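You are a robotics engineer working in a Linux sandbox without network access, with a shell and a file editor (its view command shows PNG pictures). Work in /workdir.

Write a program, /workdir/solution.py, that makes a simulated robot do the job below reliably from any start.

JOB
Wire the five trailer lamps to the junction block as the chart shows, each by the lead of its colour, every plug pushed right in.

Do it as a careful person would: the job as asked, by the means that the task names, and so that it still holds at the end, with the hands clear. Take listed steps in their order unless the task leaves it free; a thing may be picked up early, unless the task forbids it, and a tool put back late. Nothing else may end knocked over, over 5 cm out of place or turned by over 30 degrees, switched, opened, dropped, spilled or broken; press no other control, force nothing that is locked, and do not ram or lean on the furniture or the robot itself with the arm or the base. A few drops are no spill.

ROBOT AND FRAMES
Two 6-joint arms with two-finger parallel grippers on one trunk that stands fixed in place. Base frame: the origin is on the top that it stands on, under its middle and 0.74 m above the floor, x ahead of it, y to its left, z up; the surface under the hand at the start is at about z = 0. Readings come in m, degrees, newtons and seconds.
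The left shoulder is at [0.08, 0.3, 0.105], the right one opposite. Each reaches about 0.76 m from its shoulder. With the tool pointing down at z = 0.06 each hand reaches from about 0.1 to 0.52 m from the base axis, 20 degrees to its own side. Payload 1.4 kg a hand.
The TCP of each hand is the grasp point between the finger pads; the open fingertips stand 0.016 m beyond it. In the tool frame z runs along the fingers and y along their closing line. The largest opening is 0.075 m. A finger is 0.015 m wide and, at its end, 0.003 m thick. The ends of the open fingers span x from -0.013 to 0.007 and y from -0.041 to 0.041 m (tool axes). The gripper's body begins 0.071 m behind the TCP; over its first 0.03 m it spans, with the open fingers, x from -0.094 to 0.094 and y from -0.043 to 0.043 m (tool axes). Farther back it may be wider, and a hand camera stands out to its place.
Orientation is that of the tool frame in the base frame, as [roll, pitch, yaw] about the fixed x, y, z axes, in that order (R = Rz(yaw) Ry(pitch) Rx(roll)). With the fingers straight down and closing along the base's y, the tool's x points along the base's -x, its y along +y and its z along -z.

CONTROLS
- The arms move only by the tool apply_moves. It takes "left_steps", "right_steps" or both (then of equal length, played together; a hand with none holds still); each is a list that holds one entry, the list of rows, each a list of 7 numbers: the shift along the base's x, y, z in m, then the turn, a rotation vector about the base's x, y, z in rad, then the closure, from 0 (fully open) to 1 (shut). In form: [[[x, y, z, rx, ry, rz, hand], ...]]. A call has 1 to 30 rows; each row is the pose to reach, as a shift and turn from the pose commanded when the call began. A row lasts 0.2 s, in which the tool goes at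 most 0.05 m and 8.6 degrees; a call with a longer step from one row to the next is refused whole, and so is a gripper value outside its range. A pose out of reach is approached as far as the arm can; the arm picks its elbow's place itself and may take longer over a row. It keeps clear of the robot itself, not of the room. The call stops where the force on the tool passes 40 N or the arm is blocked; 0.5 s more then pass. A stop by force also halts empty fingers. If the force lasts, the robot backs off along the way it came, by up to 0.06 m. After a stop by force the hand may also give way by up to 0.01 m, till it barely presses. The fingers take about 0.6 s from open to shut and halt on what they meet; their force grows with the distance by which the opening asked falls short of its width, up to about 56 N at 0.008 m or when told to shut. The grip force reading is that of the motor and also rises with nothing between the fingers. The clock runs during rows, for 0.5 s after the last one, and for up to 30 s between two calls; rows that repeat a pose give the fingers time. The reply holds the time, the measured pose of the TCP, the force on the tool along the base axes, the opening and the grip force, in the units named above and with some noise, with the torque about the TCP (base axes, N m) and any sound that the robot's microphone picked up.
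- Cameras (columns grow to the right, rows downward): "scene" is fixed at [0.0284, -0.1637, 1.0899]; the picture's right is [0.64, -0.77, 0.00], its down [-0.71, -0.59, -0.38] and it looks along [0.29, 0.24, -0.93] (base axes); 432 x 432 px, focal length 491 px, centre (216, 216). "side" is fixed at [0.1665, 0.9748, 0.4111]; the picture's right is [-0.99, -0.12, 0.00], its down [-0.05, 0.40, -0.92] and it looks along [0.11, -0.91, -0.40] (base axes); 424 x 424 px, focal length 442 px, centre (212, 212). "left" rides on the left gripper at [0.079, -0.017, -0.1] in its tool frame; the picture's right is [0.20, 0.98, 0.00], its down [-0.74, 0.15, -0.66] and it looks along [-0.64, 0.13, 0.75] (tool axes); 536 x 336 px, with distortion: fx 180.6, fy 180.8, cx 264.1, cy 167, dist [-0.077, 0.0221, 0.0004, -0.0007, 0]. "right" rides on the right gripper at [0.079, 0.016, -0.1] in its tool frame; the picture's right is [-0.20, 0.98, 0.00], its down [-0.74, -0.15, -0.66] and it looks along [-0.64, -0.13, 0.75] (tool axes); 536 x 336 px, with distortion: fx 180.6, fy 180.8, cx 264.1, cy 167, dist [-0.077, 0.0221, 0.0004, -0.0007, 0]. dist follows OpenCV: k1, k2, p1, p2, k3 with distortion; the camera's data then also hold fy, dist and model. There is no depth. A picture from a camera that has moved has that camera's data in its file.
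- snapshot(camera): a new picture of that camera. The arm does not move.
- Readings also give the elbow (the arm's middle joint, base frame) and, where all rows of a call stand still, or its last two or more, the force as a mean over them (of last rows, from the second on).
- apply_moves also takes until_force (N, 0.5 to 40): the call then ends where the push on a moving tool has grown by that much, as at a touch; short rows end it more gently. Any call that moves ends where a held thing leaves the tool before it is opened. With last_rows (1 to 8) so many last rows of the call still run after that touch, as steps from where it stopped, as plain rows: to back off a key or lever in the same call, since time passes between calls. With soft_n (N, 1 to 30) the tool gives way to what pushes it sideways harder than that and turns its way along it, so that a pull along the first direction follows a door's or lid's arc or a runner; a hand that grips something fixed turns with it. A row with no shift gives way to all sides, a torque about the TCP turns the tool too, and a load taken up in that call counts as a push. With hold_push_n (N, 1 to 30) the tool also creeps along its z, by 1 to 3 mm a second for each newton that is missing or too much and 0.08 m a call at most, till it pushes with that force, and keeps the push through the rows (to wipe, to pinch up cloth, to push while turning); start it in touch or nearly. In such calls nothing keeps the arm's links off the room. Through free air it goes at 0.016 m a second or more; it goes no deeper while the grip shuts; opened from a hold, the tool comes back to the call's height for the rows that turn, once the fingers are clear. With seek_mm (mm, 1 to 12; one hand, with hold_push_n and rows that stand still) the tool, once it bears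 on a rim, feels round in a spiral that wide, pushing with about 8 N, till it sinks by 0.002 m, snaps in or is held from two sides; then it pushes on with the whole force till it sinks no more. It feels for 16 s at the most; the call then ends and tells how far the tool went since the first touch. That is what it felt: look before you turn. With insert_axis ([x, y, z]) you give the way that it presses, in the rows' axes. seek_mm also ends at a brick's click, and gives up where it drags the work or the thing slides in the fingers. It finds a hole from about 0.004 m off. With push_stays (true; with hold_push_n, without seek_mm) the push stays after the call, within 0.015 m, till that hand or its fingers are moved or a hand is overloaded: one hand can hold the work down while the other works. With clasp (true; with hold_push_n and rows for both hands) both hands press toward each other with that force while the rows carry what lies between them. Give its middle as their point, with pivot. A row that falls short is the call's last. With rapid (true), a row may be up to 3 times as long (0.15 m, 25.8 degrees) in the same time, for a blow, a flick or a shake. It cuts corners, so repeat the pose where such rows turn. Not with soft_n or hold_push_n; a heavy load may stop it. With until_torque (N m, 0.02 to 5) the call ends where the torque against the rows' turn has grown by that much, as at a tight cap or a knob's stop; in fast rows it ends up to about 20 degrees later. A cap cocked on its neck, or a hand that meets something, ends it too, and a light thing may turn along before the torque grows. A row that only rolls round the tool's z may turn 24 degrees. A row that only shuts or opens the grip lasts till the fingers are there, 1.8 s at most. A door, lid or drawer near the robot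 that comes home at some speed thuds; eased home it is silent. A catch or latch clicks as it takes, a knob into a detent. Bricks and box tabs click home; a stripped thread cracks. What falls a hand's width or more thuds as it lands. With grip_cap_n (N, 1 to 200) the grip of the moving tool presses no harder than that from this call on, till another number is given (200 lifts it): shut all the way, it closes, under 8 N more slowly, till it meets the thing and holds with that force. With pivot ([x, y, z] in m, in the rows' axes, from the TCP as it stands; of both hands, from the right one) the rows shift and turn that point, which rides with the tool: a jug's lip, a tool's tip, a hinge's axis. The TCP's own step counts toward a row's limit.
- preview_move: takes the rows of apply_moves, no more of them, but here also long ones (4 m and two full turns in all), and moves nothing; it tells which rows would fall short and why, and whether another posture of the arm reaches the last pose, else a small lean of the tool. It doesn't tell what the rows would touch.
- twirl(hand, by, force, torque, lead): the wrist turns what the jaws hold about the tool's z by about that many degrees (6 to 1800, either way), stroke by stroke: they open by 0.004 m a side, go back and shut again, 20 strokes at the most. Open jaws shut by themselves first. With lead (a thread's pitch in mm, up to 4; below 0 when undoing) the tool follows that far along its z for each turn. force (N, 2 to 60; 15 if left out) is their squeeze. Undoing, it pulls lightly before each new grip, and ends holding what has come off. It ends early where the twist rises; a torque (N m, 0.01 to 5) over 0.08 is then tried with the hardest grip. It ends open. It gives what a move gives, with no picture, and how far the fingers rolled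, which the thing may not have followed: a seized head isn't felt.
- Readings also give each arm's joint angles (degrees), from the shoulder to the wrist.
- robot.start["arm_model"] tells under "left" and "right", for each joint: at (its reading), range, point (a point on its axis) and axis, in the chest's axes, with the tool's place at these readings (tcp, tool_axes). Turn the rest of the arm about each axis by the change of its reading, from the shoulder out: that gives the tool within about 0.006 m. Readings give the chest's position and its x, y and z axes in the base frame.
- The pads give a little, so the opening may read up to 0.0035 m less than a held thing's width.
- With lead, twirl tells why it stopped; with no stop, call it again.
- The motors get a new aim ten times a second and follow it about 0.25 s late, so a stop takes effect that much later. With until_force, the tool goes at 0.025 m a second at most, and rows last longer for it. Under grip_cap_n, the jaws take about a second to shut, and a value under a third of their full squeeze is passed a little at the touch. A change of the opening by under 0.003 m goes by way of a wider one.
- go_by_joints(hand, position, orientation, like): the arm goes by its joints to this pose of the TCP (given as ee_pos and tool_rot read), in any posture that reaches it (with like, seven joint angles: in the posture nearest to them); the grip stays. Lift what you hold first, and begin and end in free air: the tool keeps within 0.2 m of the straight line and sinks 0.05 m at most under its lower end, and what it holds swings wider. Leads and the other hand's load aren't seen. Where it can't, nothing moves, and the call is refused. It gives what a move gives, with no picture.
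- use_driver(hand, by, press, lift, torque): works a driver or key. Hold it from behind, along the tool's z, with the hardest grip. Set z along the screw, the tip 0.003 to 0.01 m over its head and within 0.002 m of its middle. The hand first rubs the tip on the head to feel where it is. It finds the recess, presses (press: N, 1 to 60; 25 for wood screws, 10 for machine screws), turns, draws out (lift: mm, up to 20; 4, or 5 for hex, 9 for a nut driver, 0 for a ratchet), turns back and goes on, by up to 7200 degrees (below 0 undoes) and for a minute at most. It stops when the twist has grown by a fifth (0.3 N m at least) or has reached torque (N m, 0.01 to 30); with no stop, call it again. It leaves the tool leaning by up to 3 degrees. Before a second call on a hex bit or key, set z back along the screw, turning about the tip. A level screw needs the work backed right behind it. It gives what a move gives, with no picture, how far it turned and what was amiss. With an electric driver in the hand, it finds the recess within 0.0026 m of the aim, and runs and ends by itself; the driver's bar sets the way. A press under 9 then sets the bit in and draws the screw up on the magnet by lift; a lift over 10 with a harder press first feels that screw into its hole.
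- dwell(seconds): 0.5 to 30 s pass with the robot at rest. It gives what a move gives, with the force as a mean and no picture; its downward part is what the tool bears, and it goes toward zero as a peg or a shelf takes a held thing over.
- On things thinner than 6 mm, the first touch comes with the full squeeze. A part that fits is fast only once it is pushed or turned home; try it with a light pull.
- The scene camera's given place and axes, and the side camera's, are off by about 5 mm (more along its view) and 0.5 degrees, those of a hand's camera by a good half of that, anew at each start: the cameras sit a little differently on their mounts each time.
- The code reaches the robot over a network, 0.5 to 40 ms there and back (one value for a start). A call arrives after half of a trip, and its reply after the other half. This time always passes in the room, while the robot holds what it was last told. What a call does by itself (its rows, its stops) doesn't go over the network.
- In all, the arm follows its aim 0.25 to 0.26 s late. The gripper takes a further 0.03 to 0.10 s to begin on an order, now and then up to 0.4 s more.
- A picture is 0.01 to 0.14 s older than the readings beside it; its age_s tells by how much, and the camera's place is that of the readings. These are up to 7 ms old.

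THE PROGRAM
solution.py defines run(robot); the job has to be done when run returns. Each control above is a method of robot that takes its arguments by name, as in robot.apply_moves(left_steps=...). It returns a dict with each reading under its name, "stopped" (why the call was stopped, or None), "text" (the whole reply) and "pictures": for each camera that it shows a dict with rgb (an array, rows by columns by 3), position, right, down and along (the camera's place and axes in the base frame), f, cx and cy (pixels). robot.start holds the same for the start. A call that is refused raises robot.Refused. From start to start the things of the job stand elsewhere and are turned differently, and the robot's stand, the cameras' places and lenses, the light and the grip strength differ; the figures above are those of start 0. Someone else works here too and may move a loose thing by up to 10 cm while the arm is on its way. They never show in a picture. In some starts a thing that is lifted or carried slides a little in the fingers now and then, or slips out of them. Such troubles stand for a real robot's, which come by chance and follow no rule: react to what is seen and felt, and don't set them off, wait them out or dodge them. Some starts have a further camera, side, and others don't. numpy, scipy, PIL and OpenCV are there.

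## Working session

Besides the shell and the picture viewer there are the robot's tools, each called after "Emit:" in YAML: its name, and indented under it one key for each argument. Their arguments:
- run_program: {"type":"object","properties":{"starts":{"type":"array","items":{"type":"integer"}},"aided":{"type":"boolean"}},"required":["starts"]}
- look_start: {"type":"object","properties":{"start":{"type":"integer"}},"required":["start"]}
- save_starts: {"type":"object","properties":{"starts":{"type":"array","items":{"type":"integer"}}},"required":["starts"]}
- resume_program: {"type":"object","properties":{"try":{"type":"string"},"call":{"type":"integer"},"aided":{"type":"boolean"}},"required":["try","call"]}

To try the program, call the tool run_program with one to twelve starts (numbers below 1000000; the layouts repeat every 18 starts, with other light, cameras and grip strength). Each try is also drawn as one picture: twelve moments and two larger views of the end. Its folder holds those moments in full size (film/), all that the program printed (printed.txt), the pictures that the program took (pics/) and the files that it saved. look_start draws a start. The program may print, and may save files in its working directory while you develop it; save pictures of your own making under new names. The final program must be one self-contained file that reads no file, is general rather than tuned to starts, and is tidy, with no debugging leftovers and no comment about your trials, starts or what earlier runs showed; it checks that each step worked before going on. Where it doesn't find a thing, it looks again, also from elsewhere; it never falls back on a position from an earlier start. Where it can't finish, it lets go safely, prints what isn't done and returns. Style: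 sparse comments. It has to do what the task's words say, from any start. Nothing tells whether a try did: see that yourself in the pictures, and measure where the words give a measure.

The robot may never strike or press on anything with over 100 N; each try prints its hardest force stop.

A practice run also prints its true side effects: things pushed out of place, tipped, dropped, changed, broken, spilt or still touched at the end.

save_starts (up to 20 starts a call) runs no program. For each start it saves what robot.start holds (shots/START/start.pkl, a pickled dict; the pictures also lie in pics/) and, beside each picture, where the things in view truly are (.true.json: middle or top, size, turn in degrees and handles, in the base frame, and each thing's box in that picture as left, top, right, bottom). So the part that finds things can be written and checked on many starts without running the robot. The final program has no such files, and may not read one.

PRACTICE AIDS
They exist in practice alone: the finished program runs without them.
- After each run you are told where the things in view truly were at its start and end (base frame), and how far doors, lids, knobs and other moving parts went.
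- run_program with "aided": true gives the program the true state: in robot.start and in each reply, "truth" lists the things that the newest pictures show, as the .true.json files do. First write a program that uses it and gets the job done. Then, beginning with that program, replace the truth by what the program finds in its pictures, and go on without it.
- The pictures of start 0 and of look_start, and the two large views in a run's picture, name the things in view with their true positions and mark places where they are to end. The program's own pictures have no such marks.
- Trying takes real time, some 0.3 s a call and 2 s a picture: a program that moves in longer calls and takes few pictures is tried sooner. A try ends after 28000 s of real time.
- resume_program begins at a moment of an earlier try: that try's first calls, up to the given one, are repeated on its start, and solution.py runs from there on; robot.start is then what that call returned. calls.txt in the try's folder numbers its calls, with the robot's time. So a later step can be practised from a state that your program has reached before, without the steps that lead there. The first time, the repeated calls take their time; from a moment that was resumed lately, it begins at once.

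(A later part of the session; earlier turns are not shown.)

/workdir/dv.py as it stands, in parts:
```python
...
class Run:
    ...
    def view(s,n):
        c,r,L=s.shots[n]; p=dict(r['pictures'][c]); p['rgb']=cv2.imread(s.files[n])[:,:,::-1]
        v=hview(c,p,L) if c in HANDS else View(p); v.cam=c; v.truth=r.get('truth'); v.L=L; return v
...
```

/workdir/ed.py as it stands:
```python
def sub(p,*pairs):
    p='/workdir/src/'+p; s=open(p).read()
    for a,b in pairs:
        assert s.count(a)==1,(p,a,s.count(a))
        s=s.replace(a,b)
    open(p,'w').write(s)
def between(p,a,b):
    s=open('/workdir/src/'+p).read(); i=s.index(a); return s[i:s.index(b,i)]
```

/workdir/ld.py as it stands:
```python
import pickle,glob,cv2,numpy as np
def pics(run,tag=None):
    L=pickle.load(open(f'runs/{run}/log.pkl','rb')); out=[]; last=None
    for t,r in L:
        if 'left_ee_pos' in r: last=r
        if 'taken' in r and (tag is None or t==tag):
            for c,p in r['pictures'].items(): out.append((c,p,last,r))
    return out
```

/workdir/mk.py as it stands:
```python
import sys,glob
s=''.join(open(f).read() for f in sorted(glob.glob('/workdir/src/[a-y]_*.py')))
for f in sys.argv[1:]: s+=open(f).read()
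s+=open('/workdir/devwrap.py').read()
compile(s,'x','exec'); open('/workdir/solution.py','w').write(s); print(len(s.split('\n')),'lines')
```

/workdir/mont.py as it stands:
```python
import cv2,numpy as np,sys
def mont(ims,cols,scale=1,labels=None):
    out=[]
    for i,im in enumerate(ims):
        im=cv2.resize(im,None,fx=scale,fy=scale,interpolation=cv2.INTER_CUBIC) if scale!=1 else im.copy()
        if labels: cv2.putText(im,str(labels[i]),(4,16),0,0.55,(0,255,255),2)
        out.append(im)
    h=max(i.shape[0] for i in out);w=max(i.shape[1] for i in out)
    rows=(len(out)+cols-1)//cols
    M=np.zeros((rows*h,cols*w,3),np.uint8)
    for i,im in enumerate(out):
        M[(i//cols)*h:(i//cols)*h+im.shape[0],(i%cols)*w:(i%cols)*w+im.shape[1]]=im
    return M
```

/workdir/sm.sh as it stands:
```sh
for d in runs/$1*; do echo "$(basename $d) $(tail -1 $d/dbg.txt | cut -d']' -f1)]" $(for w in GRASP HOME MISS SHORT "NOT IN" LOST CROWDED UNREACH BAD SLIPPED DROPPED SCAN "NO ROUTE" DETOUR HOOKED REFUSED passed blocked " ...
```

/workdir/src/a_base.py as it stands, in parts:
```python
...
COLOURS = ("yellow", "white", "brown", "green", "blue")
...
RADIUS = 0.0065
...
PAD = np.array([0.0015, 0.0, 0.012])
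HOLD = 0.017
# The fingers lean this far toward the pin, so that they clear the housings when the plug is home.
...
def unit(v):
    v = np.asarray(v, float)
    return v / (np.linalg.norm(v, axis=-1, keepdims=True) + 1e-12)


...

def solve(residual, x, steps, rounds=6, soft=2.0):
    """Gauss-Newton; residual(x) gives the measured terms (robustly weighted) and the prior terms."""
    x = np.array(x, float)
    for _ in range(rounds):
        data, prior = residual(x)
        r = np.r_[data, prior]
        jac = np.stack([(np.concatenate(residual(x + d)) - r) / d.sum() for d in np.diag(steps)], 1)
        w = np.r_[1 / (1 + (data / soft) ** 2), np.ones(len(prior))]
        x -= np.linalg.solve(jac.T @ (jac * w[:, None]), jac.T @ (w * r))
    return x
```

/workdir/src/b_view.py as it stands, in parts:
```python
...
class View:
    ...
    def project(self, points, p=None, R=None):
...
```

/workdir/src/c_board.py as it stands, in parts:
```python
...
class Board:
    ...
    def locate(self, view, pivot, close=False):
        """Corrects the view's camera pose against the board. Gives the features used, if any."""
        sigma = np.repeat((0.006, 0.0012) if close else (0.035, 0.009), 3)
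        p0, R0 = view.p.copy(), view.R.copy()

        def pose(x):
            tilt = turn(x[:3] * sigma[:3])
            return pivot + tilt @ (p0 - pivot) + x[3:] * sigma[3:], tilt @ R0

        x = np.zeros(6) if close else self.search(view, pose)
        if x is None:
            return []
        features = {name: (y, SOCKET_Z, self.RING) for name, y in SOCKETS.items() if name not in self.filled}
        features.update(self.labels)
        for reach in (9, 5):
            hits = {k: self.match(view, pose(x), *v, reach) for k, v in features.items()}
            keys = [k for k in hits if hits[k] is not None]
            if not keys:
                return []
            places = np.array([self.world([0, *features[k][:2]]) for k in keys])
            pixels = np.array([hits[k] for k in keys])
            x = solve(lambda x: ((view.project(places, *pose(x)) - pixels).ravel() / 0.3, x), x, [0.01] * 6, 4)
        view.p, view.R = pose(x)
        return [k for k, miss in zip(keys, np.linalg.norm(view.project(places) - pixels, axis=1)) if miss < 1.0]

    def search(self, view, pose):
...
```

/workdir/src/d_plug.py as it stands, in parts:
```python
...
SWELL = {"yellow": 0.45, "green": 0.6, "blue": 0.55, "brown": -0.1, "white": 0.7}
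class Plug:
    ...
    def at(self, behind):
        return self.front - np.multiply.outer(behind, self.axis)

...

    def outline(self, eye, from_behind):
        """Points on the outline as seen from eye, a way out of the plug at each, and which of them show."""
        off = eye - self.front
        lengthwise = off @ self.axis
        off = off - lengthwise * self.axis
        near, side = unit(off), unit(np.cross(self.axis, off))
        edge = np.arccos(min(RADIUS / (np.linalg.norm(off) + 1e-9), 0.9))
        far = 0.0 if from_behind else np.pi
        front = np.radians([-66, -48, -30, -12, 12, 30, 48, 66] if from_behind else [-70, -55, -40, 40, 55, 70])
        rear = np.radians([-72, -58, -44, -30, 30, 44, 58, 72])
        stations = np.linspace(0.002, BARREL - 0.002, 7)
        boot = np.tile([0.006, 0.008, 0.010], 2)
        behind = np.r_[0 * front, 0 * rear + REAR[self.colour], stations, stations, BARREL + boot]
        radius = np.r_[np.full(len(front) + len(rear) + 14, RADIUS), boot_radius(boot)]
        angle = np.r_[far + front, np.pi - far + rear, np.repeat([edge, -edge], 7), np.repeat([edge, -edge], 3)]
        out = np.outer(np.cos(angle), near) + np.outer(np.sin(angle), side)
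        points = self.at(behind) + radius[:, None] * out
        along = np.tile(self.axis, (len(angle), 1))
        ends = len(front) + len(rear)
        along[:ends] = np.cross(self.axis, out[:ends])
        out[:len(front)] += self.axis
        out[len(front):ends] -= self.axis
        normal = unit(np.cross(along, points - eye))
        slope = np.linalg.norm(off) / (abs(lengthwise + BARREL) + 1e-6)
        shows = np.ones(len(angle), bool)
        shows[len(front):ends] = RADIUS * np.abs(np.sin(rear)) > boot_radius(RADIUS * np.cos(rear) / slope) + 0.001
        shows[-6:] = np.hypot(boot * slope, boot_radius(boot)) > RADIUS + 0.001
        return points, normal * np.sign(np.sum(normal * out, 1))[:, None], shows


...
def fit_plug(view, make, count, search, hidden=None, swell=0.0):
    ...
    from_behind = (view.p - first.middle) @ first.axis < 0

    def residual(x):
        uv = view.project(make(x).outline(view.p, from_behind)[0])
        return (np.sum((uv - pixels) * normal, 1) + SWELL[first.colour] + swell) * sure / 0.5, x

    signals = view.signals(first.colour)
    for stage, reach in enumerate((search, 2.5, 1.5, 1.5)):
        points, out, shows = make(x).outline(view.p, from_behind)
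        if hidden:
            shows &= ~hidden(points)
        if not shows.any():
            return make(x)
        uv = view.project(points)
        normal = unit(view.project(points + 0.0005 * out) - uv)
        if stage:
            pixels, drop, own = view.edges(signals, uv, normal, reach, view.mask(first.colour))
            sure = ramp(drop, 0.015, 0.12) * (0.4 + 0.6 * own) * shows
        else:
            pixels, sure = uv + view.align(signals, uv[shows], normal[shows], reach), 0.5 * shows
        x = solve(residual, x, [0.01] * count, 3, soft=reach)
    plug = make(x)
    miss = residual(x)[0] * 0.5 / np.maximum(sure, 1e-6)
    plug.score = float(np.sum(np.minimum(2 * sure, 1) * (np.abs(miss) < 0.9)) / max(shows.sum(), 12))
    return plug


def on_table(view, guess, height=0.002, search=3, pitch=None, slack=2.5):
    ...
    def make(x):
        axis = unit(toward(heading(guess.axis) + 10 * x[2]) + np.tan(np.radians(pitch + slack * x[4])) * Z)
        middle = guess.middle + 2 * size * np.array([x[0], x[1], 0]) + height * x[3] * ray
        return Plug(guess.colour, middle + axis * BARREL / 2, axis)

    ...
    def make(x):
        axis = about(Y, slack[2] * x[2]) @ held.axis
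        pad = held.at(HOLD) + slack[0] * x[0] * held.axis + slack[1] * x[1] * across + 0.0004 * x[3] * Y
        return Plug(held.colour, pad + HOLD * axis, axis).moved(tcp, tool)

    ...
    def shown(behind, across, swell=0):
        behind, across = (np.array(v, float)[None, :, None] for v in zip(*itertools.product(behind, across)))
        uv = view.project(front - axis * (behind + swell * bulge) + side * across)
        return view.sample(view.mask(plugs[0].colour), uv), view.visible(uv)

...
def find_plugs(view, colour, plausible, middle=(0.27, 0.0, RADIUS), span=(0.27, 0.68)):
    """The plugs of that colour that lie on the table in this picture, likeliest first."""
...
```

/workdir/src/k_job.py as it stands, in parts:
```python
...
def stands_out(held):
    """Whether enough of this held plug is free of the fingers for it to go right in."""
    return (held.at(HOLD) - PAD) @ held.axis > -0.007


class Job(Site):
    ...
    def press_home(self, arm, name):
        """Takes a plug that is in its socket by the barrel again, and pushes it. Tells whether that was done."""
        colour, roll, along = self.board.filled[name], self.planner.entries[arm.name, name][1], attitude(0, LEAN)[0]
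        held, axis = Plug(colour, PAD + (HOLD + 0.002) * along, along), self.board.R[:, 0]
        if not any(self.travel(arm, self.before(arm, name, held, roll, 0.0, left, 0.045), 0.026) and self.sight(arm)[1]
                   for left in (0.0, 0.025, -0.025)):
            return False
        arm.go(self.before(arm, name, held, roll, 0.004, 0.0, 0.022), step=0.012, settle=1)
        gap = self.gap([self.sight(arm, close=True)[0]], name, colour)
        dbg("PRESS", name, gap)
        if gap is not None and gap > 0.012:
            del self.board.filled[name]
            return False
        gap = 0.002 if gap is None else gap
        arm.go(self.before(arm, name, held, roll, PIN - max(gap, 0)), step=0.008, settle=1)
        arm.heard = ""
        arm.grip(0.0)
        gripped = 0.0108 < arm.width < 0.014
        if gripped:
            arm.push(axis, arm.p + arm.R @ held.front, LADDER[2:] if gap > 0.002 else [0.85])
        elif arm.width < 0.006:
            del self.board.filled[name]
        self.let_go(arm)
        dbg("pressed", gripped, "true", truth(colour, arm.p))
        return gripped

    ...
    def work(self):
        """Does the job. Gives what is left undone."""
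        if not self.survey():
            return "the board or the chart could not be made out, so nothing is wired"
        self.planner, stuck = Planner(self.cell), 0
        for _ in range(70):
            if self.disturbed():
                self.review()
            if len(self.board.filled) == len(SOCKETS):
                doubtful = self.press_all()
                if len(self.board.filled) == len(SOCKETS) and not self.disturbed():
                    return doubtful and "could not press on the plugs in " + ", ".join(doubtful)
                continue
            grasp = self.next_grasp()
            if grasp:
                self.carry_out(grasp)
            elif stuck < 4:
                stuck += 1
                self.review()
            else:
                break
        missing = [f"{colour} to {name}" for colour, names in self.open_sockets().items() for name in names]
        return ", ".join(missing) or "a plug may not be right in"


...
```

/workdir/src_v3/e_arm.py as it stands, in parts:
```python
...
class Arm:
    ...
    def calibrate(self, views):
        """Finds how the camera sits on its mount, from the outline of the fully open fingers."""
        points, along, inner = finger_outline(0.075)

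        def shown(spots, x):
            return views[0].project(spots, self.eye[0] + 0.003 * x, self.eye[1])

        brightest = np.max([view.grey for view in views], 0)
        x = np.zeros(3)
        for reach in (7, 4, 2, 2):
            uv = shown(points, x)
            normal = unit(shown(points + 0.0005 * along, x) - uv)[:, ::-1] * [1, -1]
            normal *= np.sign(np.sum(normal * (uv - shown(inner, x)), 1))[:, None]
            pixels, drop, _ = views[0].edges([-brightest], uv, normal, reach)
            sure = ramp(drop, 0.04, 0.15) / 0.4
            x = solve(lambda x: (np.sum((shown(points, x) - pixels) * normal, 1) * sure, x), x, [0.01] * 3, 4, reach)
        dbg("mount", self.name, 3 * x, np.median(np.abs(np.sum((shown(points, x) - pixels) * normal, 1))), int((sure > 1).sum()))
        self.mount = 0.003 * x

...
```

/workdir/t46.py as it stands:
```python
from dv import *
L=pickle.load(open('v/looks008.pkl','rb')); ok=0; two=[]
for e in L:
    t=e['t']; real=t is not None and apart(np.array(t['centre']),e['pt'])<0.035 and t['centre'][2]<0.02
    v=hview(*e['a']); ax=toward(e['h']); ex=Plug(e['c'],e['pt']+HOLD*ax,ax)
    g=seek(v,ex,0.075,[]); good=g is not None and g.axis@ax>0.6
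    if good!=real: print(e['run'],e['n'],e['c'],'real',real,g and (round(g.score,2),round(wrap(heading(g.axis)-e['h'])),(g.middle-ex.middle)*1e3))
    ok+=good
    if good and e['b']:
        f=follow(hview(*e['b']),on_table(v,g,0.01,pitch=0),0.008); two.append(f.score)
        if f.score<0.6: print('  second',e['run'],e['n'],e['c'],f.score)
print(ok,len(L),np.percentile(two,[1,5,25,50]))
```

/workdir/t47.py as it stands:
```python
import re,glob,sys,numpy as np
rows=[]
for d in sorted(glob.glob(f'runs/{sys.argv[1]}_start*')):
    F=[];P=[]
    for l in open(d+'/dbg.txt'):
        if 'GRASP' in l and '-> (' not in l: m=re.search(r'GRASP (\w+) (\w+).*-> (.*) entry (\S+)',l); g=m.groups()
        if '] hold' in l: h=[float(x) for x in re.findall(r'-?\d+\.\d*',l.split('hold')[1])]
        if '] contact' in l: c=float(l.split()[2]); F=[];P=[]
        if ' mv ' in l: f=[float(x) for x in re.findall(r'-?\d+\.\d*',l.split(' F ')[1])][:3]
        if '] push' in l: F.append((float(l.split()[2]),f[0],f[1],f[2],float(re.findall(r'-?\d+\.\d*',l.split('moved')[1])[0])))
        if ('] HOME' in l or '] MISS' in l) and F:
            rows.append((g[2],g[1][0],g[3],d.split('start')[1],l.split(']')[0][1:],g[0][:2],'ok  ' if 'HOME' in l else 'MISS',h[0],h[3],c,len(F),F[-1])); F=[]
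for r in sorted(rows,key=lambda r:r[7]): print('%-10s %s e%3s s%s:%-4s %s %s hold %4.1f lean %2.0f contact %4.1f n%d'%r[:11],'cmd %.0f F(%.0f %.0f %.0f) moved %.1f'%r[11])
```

```bash
cd /workdir; cat dv.py ed.py; bash sm.sh 008; bash sm.sh 009
```

```text
import os,glob
os.environ['OPENBLAS_NUM_THREADS']='1'
def source(): return ''.join(open(f).read() for f in sorted(glob.glob('/workdir/src/[a-y]_*.py')))
exec(compile(source(),'core','exec'))
from mont import mont
def dbg(*a): print(*a)
def keep(*a,**k): pass
def truth(*a): return None
from ld import pics
import pickle,json
np.set_printoptions(precision=2,suppress=True,linewidth=200)
BGR=dict(yellow=(0,255,255),white=(255,255,255),brown=(40,90,200),green=(0,220,0),blue=(255,90,0),red=(200,0,200),orange=(0,140,255))
def seg(v):
    return np.clip(sum(v.mask(c)[...,None]*np.array(BGR[c]) for c in BGR),0,255).astype(np.uint8)
def bgr(v): return np.clip(v.rgb[:,:,::-1],0,255).astype(np.uint8).copy()
def rpy(a): return Rotation.from_euler('xyz',a,degrees=True).as_matrix()
def hview(h,p,L):
    v=View(p); v.tcp=np.array(L[h+'_ee_pos']); v.tool=rpy(L[h+'_tool_rot']); v.hide_gripper(v.tcp,v.tool,L[h+'_width']); return v
class Run:
    def __init__(s,name):
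        s.dir=glob.glob(f'/workdir/runs/{name}*')[0] if not os.path.isdir(f'/workdir/runs/{name}') else f'/workdir/runs/{name}'
        s.L=pickle.load(open(s.dir+'/log.pkl','rb')); s.shots={}; s.keeps={}; s.calls={}; last=None
        for kind,n,a,r in s.L:
            if kind=='keep': s.keeps.setdefault(n,[]).append((a,r)); continue
            s.calls[n]=(kind,a,r)
            if 'left_ee_pos' in r: last=r
            if kind=='snapshot': s.shots[n]=(a['camera'],r,last)
        s.files=dict(zip(sorted(s.shots),sorted((f for f in glob.glob(s.dir+'/pics/*.png') if '/000_' not in f),key=lambda f:int(os.path.basename(f).split('_')[0]))))
        assert all(s.shots[n][0] in f for n,f in s.files.items())
    def view(s,n):
        c,r,L=s.shots[n]; p=dict(r['pictures'][c]); p['rgb']=cv2.imread(s.files[n])[:,:,::-1]
        v=hview(c,p,L) if c in HANDS else View(p); v.cam=c; v.truth=r.get('truth'); v.L=L; return v
def crop(v,box=(190,90,340,230),k=4,plugs=(),flip=True,label=None):
    x0,y0,x1,y1=box; im=cv2.resize(bgr(v)[y0:y1,x0:x1],None,fx=k,fy=k,interpolation=cv2.INTER_CUBIC)
    for p in plugs:
        for u in v.project(p.outline(v.p,(v.p-p.middle)@p.axis<0)[0]): cv2.circle(im,tuple(np.round((u-[x0,y0]+0.5)*k-0.5).astype(int)),1,(0,0,255),-1)
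    if flip: im=im[::-1,::-1].copy()
    if label is not None: cv2.putText(im,str(label),(4,18),0,0.6,(0,255,255),2)
    return im
def sub(p,*pairs):
    p='/workdir/src/'+p; s=open(p).read()
    for a,b in pairs:
        assert s.count(a)==1,(p,a,s.count(a))
        s=s.replace(a,b)
    open(p,'w').write(s)
def between(p,a,b):
    s=open('/workdir/src/'+p).read(); i=s.index(a); return s[i:s.index(b,i)]
008_start0 [586] GRASP:11 HOME:10 MISS:7 NOTIN:1
008_start1 [722] GRASP:20 HOME:11 MISS:1 LOST:3 CROWDED:1 UNREACH:1 SCAN:1 pop:1
008_start10 [1315] GRASP:33 HOME:12 MISS:25 NOTIN:5 LOST:8 BAD:3 SCAN:2 blocked:2 pop:2
008_start11 [709] GRASP:16 HOME:10 MISS:7 NOTIN:1 LOST:3
008_start14 [603] GRASP:15 HOME:10 MISS:5 NOTIN:1 LOST:3
008_start15 [1126] GRASP:23 HOME:10 MISS:20 NOTIN:4 LOST:2 UNREACH:1 SCAN:1
008_start17 [1110] GRASP:24 HOME:12 MISS:17 NOTIN:3 LOST:2 CROWDED:1 BAD:1 SCAN:1 passed:1 pop:2
008_start2 [1030] GRASP:21 HOME:10 MISS:20 NOTIN:4 LOST:3 CROWDED:1
008_start3 [1462] GRASP:45 HOME:11 MISS:16 NOTIN:2 LOST:17 CROWDED:2 SCAN:4 pop:1
008_start5 [1258] GRASP:24 HOME:10 MISS:26 NOTIN:4 LOST:4 BAD:1 SCAN:1
008_start7 [893] GRASP:26 HOME:10 MISS:7 NOTIN:1 LOST:6 CROWDED:2 UNREACH:2 SCAN:2
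008_start8 [1317] GRASP:31 HOME:10 MISS:14 NOTIN:2 LOST:10 CROWDED:2 UNREACH:1 SCAN:9 NOROUTE:5
009_start19 [545] GRASP:16 HOME:9 LOST:1 CROWDED:1 UNREACH:1 BAD:2 SCAN:2
009_start21 [479] GRASP:12 HOME:7 MISS:6 NOTIN:2 CROWDED:2
009_start22 [485] GRASP:12 HOME:9 MISS:4 NOTIN:1
009_start24 [576] GRASP:15 HOME:10 SHORT:1 NOTIN:1 CROWDED:2
009_start25 [472] GRASP:12 HOME:7 MISS:6 NOTIN:2 LOST:1
009_start26 [382] GRASP:15 HOME:6 LOST:1 CROWDED:2 UNREACH:3 SCAN:2 NOROUTE:4
009_start27 [484] GRASP:11 HOME:10
009_start28 [422] GRASP:14 HOME:7 CROWDED:3 SCAN:1 NOROUTE:1 pop:1
009_start30 [453] GRASP:14 HOME:9 SHORT:1 NOTIN:1 CROWDED:3
009_start31 [787] GRASP:22 HOME:10 SHORT:1 NOTIN:1 LOST:1 CROWDED:2 BAD:3 SCAN:1
009_start33 [412] GRASP:14 HOME:5 LOST:4 SCAN:1 pop:1
009_start34 [534] GRASP:13 HOME:10 CROWDED:1 SCAN:1
```

```bash
cd /workdir; python3 t47.py 009 > v/t47.txt; python3 - <<'E'
import re,numpy as np
R=[(float(re.search(r'hold\s+(\S+)',l).group(1)),'ok' in l.split('hold')[0],l) for l in open('v/t47.txt')]
h=np.array([r[0] for r in R]); ok=np.array([r[1] for r in R])
for a,b in ((-9,-4),(-4,-3),(-3,-2),(-2,-1),(-1,0),(0,1),(1,2),(2,3),(3,4),(4,9)):
    m=(h>=a)&(h<b); print(a,b,m.sum(),(~ok[m]).sum())
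for r in R:
    if not r[1]: print(r[2],end='')
E
cp -r src src_v4; time python3 t46.py | tail -22
```

```text
-9 -4 9 2
-4 -3 10 6
-3 -2 11 2
-2 -1 19 6
-1 0 19 0
0 1 18 0
1 2 12 0
2 3 11 0
3 4 3 0
4 9 3 0
right tail r e  0 s22:458  gr MISS hold -6.5 lean 37 contact -1.0 n5 cmd 17 F(-7 -1 -15) moved 7.8
3          l e  0 s22:57   br MISS hold -4.1 lean 33 contact  3.4 n5 cmd 21 F(-24 -0 1) moved 5.2
3          l e  0 s22:73   br MISS hold -4.0 lean 33 contact -0.4 n5 cmd 21 F(-18 -2 -3) moved 7.8
1          r e 20 s25:152  ye MISS hold -3.3 lean 34 contact  3.1 n5 cmd 22 F(-27 -6 -7) moved 8.9
1          r e 20 s25:115  ye MISS hold -3.2 lean 34 contact  1.6 n5 cmd 22 F(-23 -0 -5) moved 11.0
1          r e 20 s25:132  ye MISS hold -3.2 lean 34 contact  1.2 n5 cmd 22 F(-22 -3 -9) moved 10.5
3          l e  0 s21:54   br MISS hold -3.1 lean 32 contact  2.3 n5 cmd 20 F(-18 -2 -1) moved 6.0
3          l e  0 s22:89   br MISS hold -3.1 lean 33 contact  0.2 n5 cmd 22 F(-25 4 -6) moved 8.3
3          l e  0 s21:89   br MISS hold -2.9 lean 33 contact -0.4 n5 cmd 20 F(-24 1 -4) moved 8.8
1          r e 20 s25:253  ye MISS hold -2.5 lean 35 contact  1.8 n5 cmd 22 F(-10 15 2) moved 10.2
1          r e 20 s21:289  ye MISS hold -1.9 lean 35 contact  4.0 n5 cmd 22 F(-18 6 -0) moved 10.0
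1          r e 20 s21:306  ye MISS hold -1.9 lean 37 contact  2.0 n5 cmd 22 F(-19 4 -4) moved 11.3
3          l e  0 s21:73   br MISS hold -1.8 lean 33 contact  1.1 n5 cmd 20 F(-23 4 -7) moved 7.8
1          r e 20 s25:273  ye MISS hold -1.7 lean 36 contact  3.4 n5 cmd 22 F(-27 -8 -4) moved 10.2
1          r e 20 s25:236  ye MISS hold -1.5 lean 33 contact  5.0 n5 cmd 22 F(-29 -8 -4) moved 9.0
1          r e 20 s21:325  ye MISS hold -1.4 lean 35 contact  4.4 n5 cmd 22 F(-17 7 -1) moved 10.4
  second 008_start10 663 white 0.48444158690316336
008_start3 619 green real True (0.92, -178, array([ 0.39, 16.93, -7.45]))
008_start3 656 yellow real True None
243 259 [0.68 0.79 0.92 0.96]
real	5m52.280s
user	5m49.958s
sys	0m2.221s
```

```bash
cd /workdir; python3 - <<'E'
from ed import *
sub('a_base.py',('HOLD = 0.017','HOLD = 0.0195'),
(between('a_base.py','def solve(','    return x\n')+'    return x\n','''def solve(residual, count, x=None, rounds=4, soft=2.0):
    """Robust least squares for count numbers that are each about 0 +- 1, starting from x."""
    x = np.zeros(count) if x is None else x
    misses = residual(x)
    jac = np.stack([(residual(x + step) - misses) / 0.01 for step in 0.01 * np.eye(count)], 1)
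    for n in range(rounds):
        misses = residual(x) if n else misses
        weighted = jac.T / (1 + (misses / soft) ** 2)
        x = x - np.linalg.solve(weighted @ jac + np.eye(count), weighted @ misses + x)
    return x
'''))
sub('a_base.py',('def solve(residual, count, x=None, rounds=4, soft=2.0):\n    """Robust least squares for count numbers that are each about 0 +- 1, starting from x."""\n    x = np.zeros(count) if x is None else x\n    misses = residual(x)\n',
'def solve(residual, x, rounds=4, soft=2.0):\n    """Robust least squares from x on, for numbers that are each about 0 +- 1."""\n    misses, one = residual(x), np.eye(len(x))\n'),
('0.01 * np.eye(count)','0.01 * one'),('jac + np.eye(count)','jac + one'))
sub('c_board.py',('x = solve(lambda x: ((view.project(places, *pose(x)) - pixels).ravel() / 0.3, x), x, [0.01] * 6, 4)','x = solve(lambda x: (view.project(places, *pose(x)) - pixels).ravel() / 0.3, x)'))
sub('e_arm.py',('x = solve(lambda x: (np.sum((shown(points, x) - pixels) * normal, 1) * sure, x), x, [0.01] * 3, 4, reach)','x = solve(lambda x: np.sum((shown(points, x) - pixels) * normal, 1) * sure, x, soft=reach)'))
sub('d_plug.py',
('''    def outline(self, eye, from_behind):
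        """Points on the outline as seen from eye, a way out of the plug at each, and which of them show."""
        off = eye - self.front
        lengthwise = off @ self.axis
        off = off - lengthwise * self.axis
        near, side = unit(off), unit(np.cross(self.axis, off))
        edge = np.arccos(min(RADIUS / (np.linalg.norm(off) + 1e-9), 0.9))
''','''    def frame(self, eye):
        """The axis, the way square to it toward eye, and the way to the side."""
        off = eye - self.front
        near = unit(off - (off @ self.axis) * self.axis)
        return np.array([self.axis, near, np.cross(self.axis, near)])

    def outline(self, eye, from_behind):
        """Points on the outline as seen from eye, a way out of the plug at each, and which of them show."""
        _, near, side = frame = self.frame(eye)
        lengthwise, off, _ = frame @ (eye - self.front)
        edge = np.arccos(min(RADIUS / (off + 1e-9), 0.9))
'''),
('slope = np.linalg.norm(off) / (abs','slope = off / (abs'),
('''        uv = view.project(make(x).outline(view.p, from_behind)[0])
        return (np.sum((uv - pixels) * normal, 1) + SWELL[first.colour] + swell) * sure / 0.5, x
''','''        plug = make(x)
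        uv = view.project(plug.front + shape @ plug.frame(view.p))
        return (np.sum((uv - pixels) * normal, 1) + SWELL[plug.colour] + swell) * sure / 0.5
'''),
('''        points, out, shows = make(x).outline(view.p, from_behind)
''','''        plug = make(x)
        points, out, shows = plug.outline(view.p, from_behind)
'''),
('''            return make(x)
        uv = view.project(points)
''','''            return plug
        uv, shape = view.project(points), (points - plug.front) @ plug.frame(view.p).T
'''),
('x = solve(residual, x, [0.01] * count, 3, soft=reach)','x = solve(residual, x, 3, reach)'),
('miss = residual(x)[0] * 0.5','miss = residual(x) * 0.5'))
sub('k_job.py',('return (held.at(HOLD) - PAD) @ held.axis > -0.007','return (held.front - PAD) @ held.axis > 0.011'),
('PAD + (HOLD + 0.002) * along','PAD + HOLD * along'),('for _ in range(70):','for _ in range(90):'))
E
sed -i 's/ex=Plug(e\[.c.\],e\[.pt.\]+HOLD\*ax,ax)/ex=Plug(e["c"],e["pt"]+0.017*ax,ax)/' t46.py
cat > t48.py <<'E'
from dv import *
import cProfile,pstats
r=Run('009_start31'); ns=[n for n in sorted(r.shots)][20:26]
V=[r.view(n) for n in ns]; print([v.cam for v in V])
pr=cProfile.Profile(); pr.enable()
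for v in V:
    print([(c[:2],[round(p.score,2) for p in find_plugs(v,c,lambda *_:True)]) for c in COLOURS])
pr.disable(); pstats.Stats(pr).sort_stats('cumtime').print_stats(22)
E
python3 t48.py | cut -c1-170
```

```text
['left', 'left', 'left', 'left', 'left', 'scene']
[('ye', [0.32, 0.3]), ('wh', [0.6, 0.48, 0.47]), ('br', [0.93]), ('gr', [0.88]), ('bl', [])]
[('ye', [0.44, 0.32, 0.28]), ('wh', [0.58, 0.54, 0.46, 0.43]), ('br', [0.43]), ('gr', []), ('bl', [])]
[('ye', [0.42, 0.37]), ('wh', [0.56, 0.53, 0.53, 0.45, 0.42]), ('br', [0.35]), ('gr', []), ('bl', [])]
[('ye', [0.42, 0.27]), ('wh', [0.59, 0.46, 0.41, 0.39]), ('br', [0.35]), ('gr', []), ('bl', [])]
[('ye', [0.76]), ('wh', [0.56, 0.5, 0.44, 0.41]), ('br', []), ('gr', []), ('bl', [])]
[('ye', [0.9, 0.88, 0.46, 0.27]), ('wh', [0.7, 0.68, 0.6, 0.58, 0.5, 0.47]), ('br', [0.71]), ('gr', [0.56]), ('bl', [0.72])]
         1860495 function calls (1860127 primitive calls) in 8.452 seconds

   Ordered by: cumulative time
   List reduced from 188 to 22 due to restriction <22>

   ncalls  tottime  percall  cumtime  percall filename:lineno(function)
       30    0.212    0.007    8.452    0.282 core:664(find_plugs)
   460/92    0.003    0.000    5.383    0.059 {built-in method builtins.max}
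      276    0.002    0.000    5.382    0.019 core:682(<genexpr>)
      184    0.006    0.000    5.063    0.028 core:564(on_table)
      184    0.074    0.000    5.046    0.027 core:531(fit_plug)
      736    0.118    0.000    2.563    0.003 core:106(solve)
     6072    0.174    0.000    2.339    0.000 core:537(residual)
     8969    1.448    0.000    1.696    0.000 core:149(project)
     7544    0.107    0.000    1.093    0.000 core:493(frame)
     7176    0.206    0.000    0.761    0.000 core:571(make)
      736    0.154    0.000    0.746    0.001 core:499(outline)
    38176    0.240    0.000    0.739    0.000 core:47(unit)
      279    0.038    0.000    0.666    0.002 core:632(likeness)
      552    0.087    0.000    0.559    0.001 core:276(edges)
     6570    0.048    0.000    0.540    0.000 core:178(sample)
      736    0.060    0.000    0.531    0.001 core:260(drops)
     1395    0.098    0.000    0.469    0.000 core:641(shown)
    51790    0.436    0.000    0.436    0.000 {method 'reduce' of 'numpy.ufunc' objects}
    21426    0.031    0.000    0.416    0.000 core:475(__init__)
```

```bash
cd /workdir; time python3 t46.py | tail -12; python3 mk.py
```

```text
008_start3 619 green real True (0.92, -178, array([ 0.38, 16.88, -7.43]))
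008_start3 656 yellow real True None
008_start3 704 green real False (0.39, -11, array([  6.84, -12.8 , -14.4 ]))
  second 008_start3 704 green 0.25
244 259 [0.68 0.76 0.91 0.96]
2015 lines
real	2m50.282s
user	2m47.408s
sys	0m2.424s
```

Emit:
run_program:
  starts: [37,39,43,44,46,52]
  aided: false

```text
start 37: the program ran to its end; ended at 719 s after 571 calls; force stops 0; side effects: none; picture: runs/010_start37/film.png
truly, at the start (base frame, m): yellow lead middle [0.391, -0.013, 0.003]; yellow plug middle [0.394, 0.288, 0.007], turned -12.0 degrees; yellow plug middle [0.387, -0.313, 0.007], turned -3.0 degrees; white lead middle [0.168, 0.053, 0.005]; white plug middle [0.196, 0.352, 0.007], turned -179.0 degrees; white plug middle [0.162, -0.245, 0.007], turned 9.0 degrees; brown lead middle [0.378, 0.14, 0.003]; brown plug middle [0.37, 0.441, 0.007], turned 25.0 degrees; brown plug middle [0.374, -0.16, 0.007], turned 17.0 degrees; green lead middle [0.184, 0.111, 0.005]; green plug middle [0.131, 0.404, 0.007], turned 179.0 degrees; green plug middle [0.259, -0.18, 0.007], turned 10.0 degrees; blue lead middle [0.318, 0.102, 0.003]; blue plug middle [0.339, 0.402, 0.007], turned -146.0 degrees; blue plug middle [0.297, -0.198, 0.007], turned -9.0 degrees; wiring chart middle [0.65, 0.043, 0.133], turned -92.0 degrees
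truly, at the end (base frame, m): yellow lead middle [0.313, 0.222, 0.017]; yellow plug middle [0.416, 0.41, 0.034], turned -33.0 degrees; yellow plug middle [0.416, 0.18, 0.034], turned -92.0 degrees; white lead middle [0.267, 0.019, 0.018]; white plug middle [0.416, 0.14, 0.034], turned 89.0 degrees; white plug middle [0.416, -0.085, 0.034], turned 90.0 degrees; brown lead middle [0.272, 0.197, 0.019]; brown plug middle [0.416, 0.285, 0.033], turned -92.0 degrees; brown plug middle [0.416, 0.1, 0.034], turned 89.0 degrees; green lead middle [0.292, -0.136, 0.017]; green plug middle [0.416, 0.06, 0.034], turned 91.0 degrees; green plug middle [0.416, -0.33, 0.033], turned 88.0 degrees; blue lead middle [0.291, -0.032, 0.018]; blue plug middle [0.416, 0.02, 0.034], turned 96.0 degrees; blue plug middle [0.416, -0.205, 0.034], turned -90.0 degrees
All ten plugs are in.

start 39: the program ran to its end; ended at 753 s after 577 calls; force stops 0; side effects: none; picture: runs/010_start39/film.png
truly, at the start (base frame, m): yellow lead middle [0.368, -0.037, 0.003]; yellow plug middle [0.387, 0.261, 0.007], turned -177.0 degrees; yellow plug middle [0.35, -0.337, 0.007], turned -3.0 degrees; white lead middle [0.169, 0.113, 0.003]; white plug middle [0.183, 0.414, 0.007], turned -2.0 degrees; white plug middle [0.157, -0.187, 0.007], turned -5.0 degrees; brown lead middle [0.365, 0.171, 0.006]; brown plug middle [0.37, 0.47, 0.007], turned 2.0 degrees; brown plug middle [0.333, -0.128, 0.007], turned 176.0 degrees; green lead middle [0.361, 0.038, 0.004]; green plug middle [0.333, 0.328, 0.007], turned -11.0 degrees; green plug middle [0.396, -0.252, 0.007], turned -11.0 degrees; blue lead middle [0.317, 0.09, 0.003]; blue plug middle [0.364, 0.387, 0.007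], turned -167.0 degrees; blue plug middle [0.269, -0.207, 0.007], turned -25.0 degrees; wiring chart middle [0.643, 0.007, 0.133], turned -89.0 degrees
truly, at the end (base frame, m): yellow lead middle [0.289, 0.24, 0.016]; yellow plug middle [0.416, 0.41, 0.034], turned -89.0 degrees; yellow plug middle [0.416, 0.18, 0.034], turned -89.0 degrees; white lead middle [0.267, 0.035, 0.018]; white plug middle [0.416, 0.14, 0.035], turned -149.0 degrees; white plug middle [0.416, -0.085, 0.034], turned 40.0 degrees; brown lead middle [0.268, 0.213, 0.018]; brown plug middle [0.415, 0.285, 0.035], turned -45.0 degrees; brown plug middle [0.416, 0.1, 0.034], turned -89.0 degrees; green lead middle [0.305, -0.111, 0.014]; green plug middle [0.416, 0.06, 0.035], turned 176.0 degrees; green plug middle [0.415, -0.33, 0.033], turned -94.0 degrees; blue lead middle [0.267, -0.086, 0.014]; blue plug middle [0.416, 0.02, 0.034], turned 80.0 degrees; blue plug middle [0.416, -0.205, 0.034], turned 90.0 degrees
All ten plugs are in.

start 43: the program ran to its end; ended at 722 s after 600 calls; force stops 0; side effects: none; picture: runs/010_start43/film.png
truly, at the start (base frame, m): yellow lead middle [0.335, -0.017, 0.003]; yellow plug middle [0.301, 0.28, 0.007], turned -111.0 degrees; yellow plug middle [0.369, -0.313, 0.007], turned -24.0 degrees; white lead middle [0.192, 0.074, 0.005]; white plug middle [0.215, 0.364, 0.007], turned 14.0 degrees; white plug middle [0.117, -0.213, 0.007], turned 173.0 degrees; brown lead middle [0.331, 0.109, 0.004]; brown plug middle [0.321, 0.409, 0.007], turned 10.0 degrees; brown plug middle [0.334, -0.192, 0.007], turned 179.0 degrees; green lead middle [0.176, 0.086, 0.003]; green plug middle [0.116, 0.378, 0.007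], turned -25.0 degrees; green plug middle [0.237, -0.206, 0.007], turned -83.0 degrees; blue lead middle [0.276, 0.056, 0.003]; blue plug middle [0.256, 0.356, 0.007], turned -153.0 degrees; blue plug middle [0.297, -0.244, 0.007], turned 1.0 degrees; wiring chart middle [0.657, 0.074, 0.133], turned -90.0 degrees
truly, at the end (base frame, m): yellow lead middle [0.295, 0.229, 0.017]; yellow plug middle [0.416, 0.41, 0.034], turned -62.0 degrees; yellow plug middle [0.416, 0.18, 0.035], turned -6.0 degrees; white lead middle [0.286, -0.002, 0.019]; white plug middle [0.416, 0.14, 0.034], turned -91.0 degrees; white plug middle [0.416, -0.085, 0.034], turned -90.0 degrees; brown lead middle [0.266, 0.197, 0.012]; brown plug middle [0.416, 0.285, 0.033], turned -48.0 degrees; brown plug middle [0.416, 0.1, 0.034], turned -91.0 degrees; green lead middle [0.293, -0.129, 0.016]; green plug middle [0.416, 0.06, 0.034], turned -113.0 degrees; green plug middle [0.416, -0.33, 0.034], turned -141.0 degrees; blue lead middle [0.289, -0.038, 0.014]; blue plug middle [0.416, 0.02, 0.033], turned -10.0 degrees; blue plug middle [0.416, -0.205, 0.034], turned 11.0 degrees
All ten plugs are in.

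start 44: the program ran to its end; ended at 1274 s after 941 calls; force stops 1, the hardest at 40 N; side effects: none; picture: runs/010_start44/film.png
truly, at the start (base frame, m): yellow lead middle [0.206, 0.078, 0.003]; yellow plug middle [0.205, 0.379, 0.007], turned 35.0 degrees; yellow plug middle [0.207, -0.222, 0.007], turned -24.0 degrees; white lead middle [0.117, 0.106, 0.003]; white plug middle [0.119, 0.407, 0.007], turned 11.0 degrees; white plug middle [0.118, -0.195, 0.007], turned 3.0 degrees; brown lead middle [0.283, 0.032, 0.003]; brown plug middle [0.272, 0.332, 0.007], turned 65.0 degrees; brown plug middle [0.292, -0.269, 0.007], turned 52.0 degrees; green lead middle [0.13, -0.085, 0.003]; green plug middle [0.13, 0.214, 0.007], turned -7.0 degrees; green plug middle [0.128, -0.386, 0.007], turned -12.0 degrees; blue lead middle [0.22, -0.085, 0.003]; blue plug middle [0.222, 0.213, 0.007], turned -175.0 degrees; blue plug middle [0.174, -0.38, 0.007], turned 125.0 degrees; wiring chart middle [0.543, -0.02, 0.133], turned -90.0 degrees
truly, at the end (base frame, m): yellow lead middle [0.192, 0.186, 0.014]; yellow plug middle [0.316, 0.36, 0.034], turned -89.0 degrees; yellow plug middle [0.316, 0.13, 0.034], turned 74.0 degrees; white lead middle [0.165, -0.029, 0.017]; white plug middle [0.316, 0.09, 0.034], turned -91.0 degrees; white plug middle [0.316, -0.135, 0.033], turned 48.0 degrees; brown lead middle [0.162, 0.134, 0.013]; brown plug middle [0.316, 0.235, 0.034], turned -89.0 degrees; brown plug middle [0.316, 0.05, 0.034], turned -91.0 degrees; green lead middle [0.204, -0.185, 0.016]; green plug middle [0.316, 0.01, 0.034], turned -90.0 degrees; green plug middle [0.316, -0.38, 0.033], turned -91.0 degrees; blue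 lead middle [0.197, -0.09, 0.014]; blue plug middle [0.316, -0.03, 0.034], turned -98.0 degrees; blue plug middle [0.316, -0.255, 0.034], turned -104.0 degrees
All ten plugs are in.

start 46: the program ran to its end; ended at 855 s after 675 calls; force stops 0; side effects: none; picture: runs/010_start46/film.png
truly, at the start (base frame, m): yellow lead middle [0.368, 0.045, 0.003]; yellow plug middle [0.394, 0.342, 0.007], turned -160.0 degrees; yellow plug middle [0.35, -0.254, 0.007], turned -12.0 degrees; white lead middle [0.246, 0.229, 0.004]; white plug middle [0.284, 0.527, 0.007], turned -10.0 degrees; white plug middle [0.219, -0.07, 0.007], turned 180.0 degrees; brown lead middle [0.353, 0.172, 0.004]; brown plug middle [0.364, 0.449, 0.007], turned -37.0 degrees; brown plug middle [0.401, -0.109, 0.007], turned -13.0 degrees; green lead middle [0.188, 0.073, 0.003]; green plug middle [0.225, 0.372, 0.007], turned -100.0 degrees; green plug middle [0.152, -0.225, 0.007], turned -10.0 degrees; blue lead middle [0.251, 0.165, 0.003]; blue plug middle [0.202, 0.46, 0.007], turned 24.0 degrees; blue plug middle [0.282, -0.131, 0.007], turned -3.0 degrees
truly, at the end (base frame, m): yellow lead middle [0.315, 0.352, 0.03]; yellow plug middle [0.416, 0.46, 0.035], turned -88.0 degrees; yellow plug middle [0.416, 0.23, 0.034], turned -91.0 degrees; white lead middle [0.281, 0.126, 0.015]; white plug middle [0.415, 0.19, 0.035], turned -149.0 degrees; white plug middle [0.416, -0.035, 0.034], turned 72.0 degrees; brown lead middle [0.328, 0.168, 0.02]; brown plug middle [0.416, 0.335, 0.034], turned 79.0 degrees; brown plug middle [0.416, 0.15, 0.034], turned -89.0 degrees; green lead middle [0.292, -0.088, 0.015]; green plug middle [0.416, 0.11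, 0.034], turned -84.0 degrees; green plug middle [0.416, -0.28, 0.034], turned 3.0 degrees; blue lead middle [0.27, -0.021, 0.013]; blue plug middle [0.416, 0.07, 0.034], turned -99.0 degrees; blue plug middle [0.416, -0.155, 0.034], turned 129.0 degrees
All ten plugs are in.

start 52: the program ran to its end; ended at 862 s after 683 calls; force stops 1, the hardest at 47 N; side effects: none; picture: runs/010_start52/film.png
truly, at the start (base frame, m): yellow lead middle [0.314, -0.11, 0.009]; yellow plug middle [0.262, 0.178, 0.007], turned 175.0 degrees; yellow plug middle [0.288, -0.39, 0.008], turned -114.0 degrees; white lead middle [0.131, 0.054, 0.003]; white plug middle [0.128, 0.355, 0.007], turned 1.0 degrees; white plug middle [0.134, -0.247, 0.007], turned -2.0 degrees; brown lead middle [0.303, 0.023, 0.003]; brown plug middle [0.276, 0.322, 0.007], turned -3.0 degrees; brown plug middle [0.335, -0.275, 0.007], turned -142.0 degrees; green lead middle [0.277, -0.202, 0.004]; green plug middle [0.339, 0.088, 0.007], turned -168.0 degrees; green plug middle [0.22, -0.496, 0.007], turned -40.0 degrees; blue lead middle [0.277, -0.173, 0.004]; blue plug middle [0.242, 0.121, 0.007], turned -14.0 degrees; blue plug middle [0.325, -0.469, 0.007], turned -11.0 degrees; wiring chart middle [0.604, -0.06, 0.133], turned -90.0 degrees
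truly, at the end (base frame, m): yellow lead middle [0.291, 0.11, 0.021]; yellow plug middle [0.366, 0.31, 0.034], turned 90.0 degrees; yellow plug middle [0.366, 0.08, 0.034], turned 89.0 degrees; white lead middle [0.287, -0.032, 0.02]; white plug middle [0.366, 0.04, 0.034], turned -92.0 degrees; white plug middle [0.366, -0.185, 0.034], turned 69.0 degrees; brown lead middle [0.258, 0.131, 0.013]; brown plug middle [0.366, 0.185, 0.034], turned -90.0 degrees; brown plug middle [0.366, 0.0, 0.034], turned 2.0 degrees; green lead middle [0.268, -0.208, 0.013]; green plug middle [0.366, -0.04, 0.034], turned 79.0 degrees; green plug middle [0.366, -0.43, 0.034], turned -91.0 degrees; blue lead middle [0.239, -0.151, 0.013]; blue plug middle [0.366, -0.08, 0.034], turned 48.0 degrees; blue plug middle [0.366, -0.305, 0.034], turned -77.0 degrees
All ten plugs are in.
```

```bash
cd /workdir; bash sm.sh 010; for s in 44 52; do echo == $s; grep -n -B14 -A8 -E "passed|blocked" runs/010_start$s/dbg.txt | cut -c1-210; done
```

```text
010_start37 [571] GRASP:12 HOME:10 UNREACH:1 SCAN:1
010_start39 [577] GRASP:14 HOME:10 MISS:1 CROWDED:2
010_start43 [600] GRASP:12 HOME:10 MISS:2
010_start44 [941] GRASP:32 HOME:10 LOST:3 CROWDED:2 UNREACH:5 BAD:5 DROPPED:1 SCAN:3 NOROUTE:4 passed:1
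010_start46 [675] GRASP:17 HOME:10 BAD:1
010_start52 [683] GRASP:17 HOME:11 CROWDED:2 passed:1 pop:1
== 44
849-[671] GRASP white right behind 0.019 [ 108.6 -143.3 6.5] -64.843 flip 180 lean 5 roll 0 -> (array([ 200. , -120. , 6.5]), -80.0) entry 0 cost 1.643
850-[671] travel right 19
851-[672]  mv r 17 [-73.4 251.6 -32.5] [ 1.6 -1.3 108.7] -> t948.9 [ 125.4 -148.3 117.7] F [1.5 2.9 1. ] w30.2 
852-[673]  mv r 3 [-17.4 5.9 -25.5] [0.1 0. 6.8] -> t950.0 [ 107.8 -143.4 93.6] F [ 0. -0.2 1.3] w30.2 
853-[674] refind [ 119.9 -142.7 1. ] -62.525 pitch 0.196 0.967 true None
854-[674] room [25. 25.]
855-[675]  mv r 3 [ 8.4 4.2 -48.8] [-0.3 0.1 2.3] -> t951.7 [ 116.2 -141.1 45. ] F [-1.7 -0.2 3.2] w28.9 
856-[676] refind [ 118.3 -139. -0.4] -63.563 pitch 1.348 0.767 true None
857-[676] room [25. 25.]
858-[677]  mv r 2 [ -1.4 5.4 -17.5] [-0.1 0.3 -1.1] -> t952.6 [ 114.9 -135.2 27.2] F [0.6 1.8 1.4] w28.9 
859-[678]  mv r 2 [ 1.4 0.2 -10.6] [ 0.2 -0.2 -0.3] -> t953.6 [ 116.3 -134. 18.6] F [-0.4 0.7 8.7] w28.9 
860-[679]  mv r 3 [ 0. -1. -7.] [0. 0. 0.] -> t954.7 [ 116.2 -137.4 15.2] F [-1.2 0.7 29.7] w28.9 
861-[679] touch 2.000 [-0.1 -2.4 5.6]
862-[680]  mv r 1 [0. 0. 5.] [0. 0. 0.] -> t955.4 [ 116.9 -134.7 18.1] F [-0.5 0.6 20.1] w28.9 
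863:[681]  mv r 3 [ 0. 0. -1.] [0. 0. 0.] -> t956.1 [ 115.4 -135.9 18.8] F [-0.4 -0.9 1.6] w17.5 stopped in row 2 (right hand): the force on the tool passed its limit at 40 
864-[681] BAD WIDTH 17.500
865-[682]  mv r 2 [0. 0. 0.] [0. 0. 0.] -> t957.1 [ 111.5 -137.6 19. ] F [-2.5 0.1 6. ] w27.8 
866-[683]  mv r 5 [ 4.6 -9.4 45. ] [ 0. 0. -0.] -> t958.6 [ 119.7 -144.9 61.5] F [ 0.4 1.2 -1.8] w28.3 
867-[683] travel right 20
868-[684]  mv r 17 [ 97.4 -222.4 82.2] [ -2.4 0.6 -102.5] -> t962.5 [ 218.3 -367.9 145.2] F [-2.2 -0.4 -4. ] w30.1 
869-[685]  mv r 4 [-17.4 -32.3 4. ] [ -0.1 0.2 -13.7] -> t963.9 [ 199.3 -399.6 149.3] F [-1.2 0.7 -2.4] w30.1 
870-[689] plugs wh(111,-147|-70|0.79) gr(121,119|110|0.71)
871-[689] options wh>plate(relay):8.8 gr>4(relay):9.4
== 52
745-[505] travel left 10
746-[506]  mv l 11 [-145.5 214. 59.7] [-0.9 25.7 0.2] -> t642.9 [201.5 401. 148.3] F [ 0.3 0.1 -0.7] w30.2 
747-[510] plugs ye(279,270|101|0.88)
748-[510] options ye>left tail(relay):4.8
749-[510] GRASP yellow left behind 0.019 [279.9 266.5 6.5] 101.077 flip 0 lean 5 roll 0 -> (array([280. , 380. , 6.5]), 80.0) entry 0 cost 1.035
750-[510] travel left 17
751-[511]  mv l 18 [ 78.3 -134.1 -56.8] [ 1.9 -1.8 100.8] -> t651.1 [278.7 264.7 93.5] F [0.3 0. 1.4] w30.2 
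752-[512] refind [267. 294.5 -21.6] 104.595 pitch -0.610 0.969 true None
753-[512] room [25. 8.5]
754-[513]  mv l 4 [ -6.3 26.5 -70.8] [0.2 0.2 4.1] -> t653.3 [272.4 291. 23. ] F [-0.8 0.3 2.4] w22.2 
755-[514] refind [269.5 285.8 -6.8] 104.369 pitch -1.789 0.781 true None
756-[514] room [25. 9.5]
757-[515]  mv l 2 [ 2.7 -8.5 -1.5] [ 0.1 0. -0.3] -> t654.3 [273.5 282.8 21.1] F [-2.1 0.4 -1.4] w22.2 
758-[516]  mv l 2 [ 0.1 0.4 -10.7] [-0. 0. -0.2] -> t655.2 [274.6 283.1 14.6] F [ 0.1 2. 20.6] w22.2 
759:[517]  mv l 4 [-1. 0.1 -9.2] [0. 0. 0.] -> t656.7 [274.2 282.9 14.6] F [-1.2 3.7 16.9] w22.2 stopped in row 4 (left hand): the force on the tool passed its limit at 47 
760-[517] touch 2.000 [ 0.6 -0.3 11.2]
761-[518]  mv l 1 [0. 0. 3.5] [0. 0. 0.] -> t657.4 [274.4 282.8 15. ] F [-3. 4.1 3.7] w22.2 
762-[519]  mv l 3 [ 0. 0. -1.] [0. 0. 0.] -> t658.6 [271. 282.4 14.9] F [-0.5 -1. 7.4] w12.3 
763-[520]  mv l 5 [ 3.5 -17.7 45. ] [ 0. 0. -0.] -> t660.1 [274.1 264. 57.9] F [-1. 0.4 -1.8] w12.3 
764-[520] travel left 10
765-[521]  mv l 11 [ 2.4 115.2 -17.5] [ 0.3 0.2 -24.4] -> t662.9 [277.5 377.5 42.3] F [ 0.5 -0.6 0.7] w12.3 
766-[522]  mv l 2 [ 2.6 2.9 -10.8] [ 0.1 -0.6 0. ] -> t663.8 [279.7 380.6 30.2] F [ 0. -1.5 1.3] w12.3 
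767-[523]  mv l 2 [ 0.4 -0.2 -3.7] [0. 0. 0.] -> t664.8 [279.8 380.5 26.7] F [-0.4 -1.6 1.6] w12.3 
```

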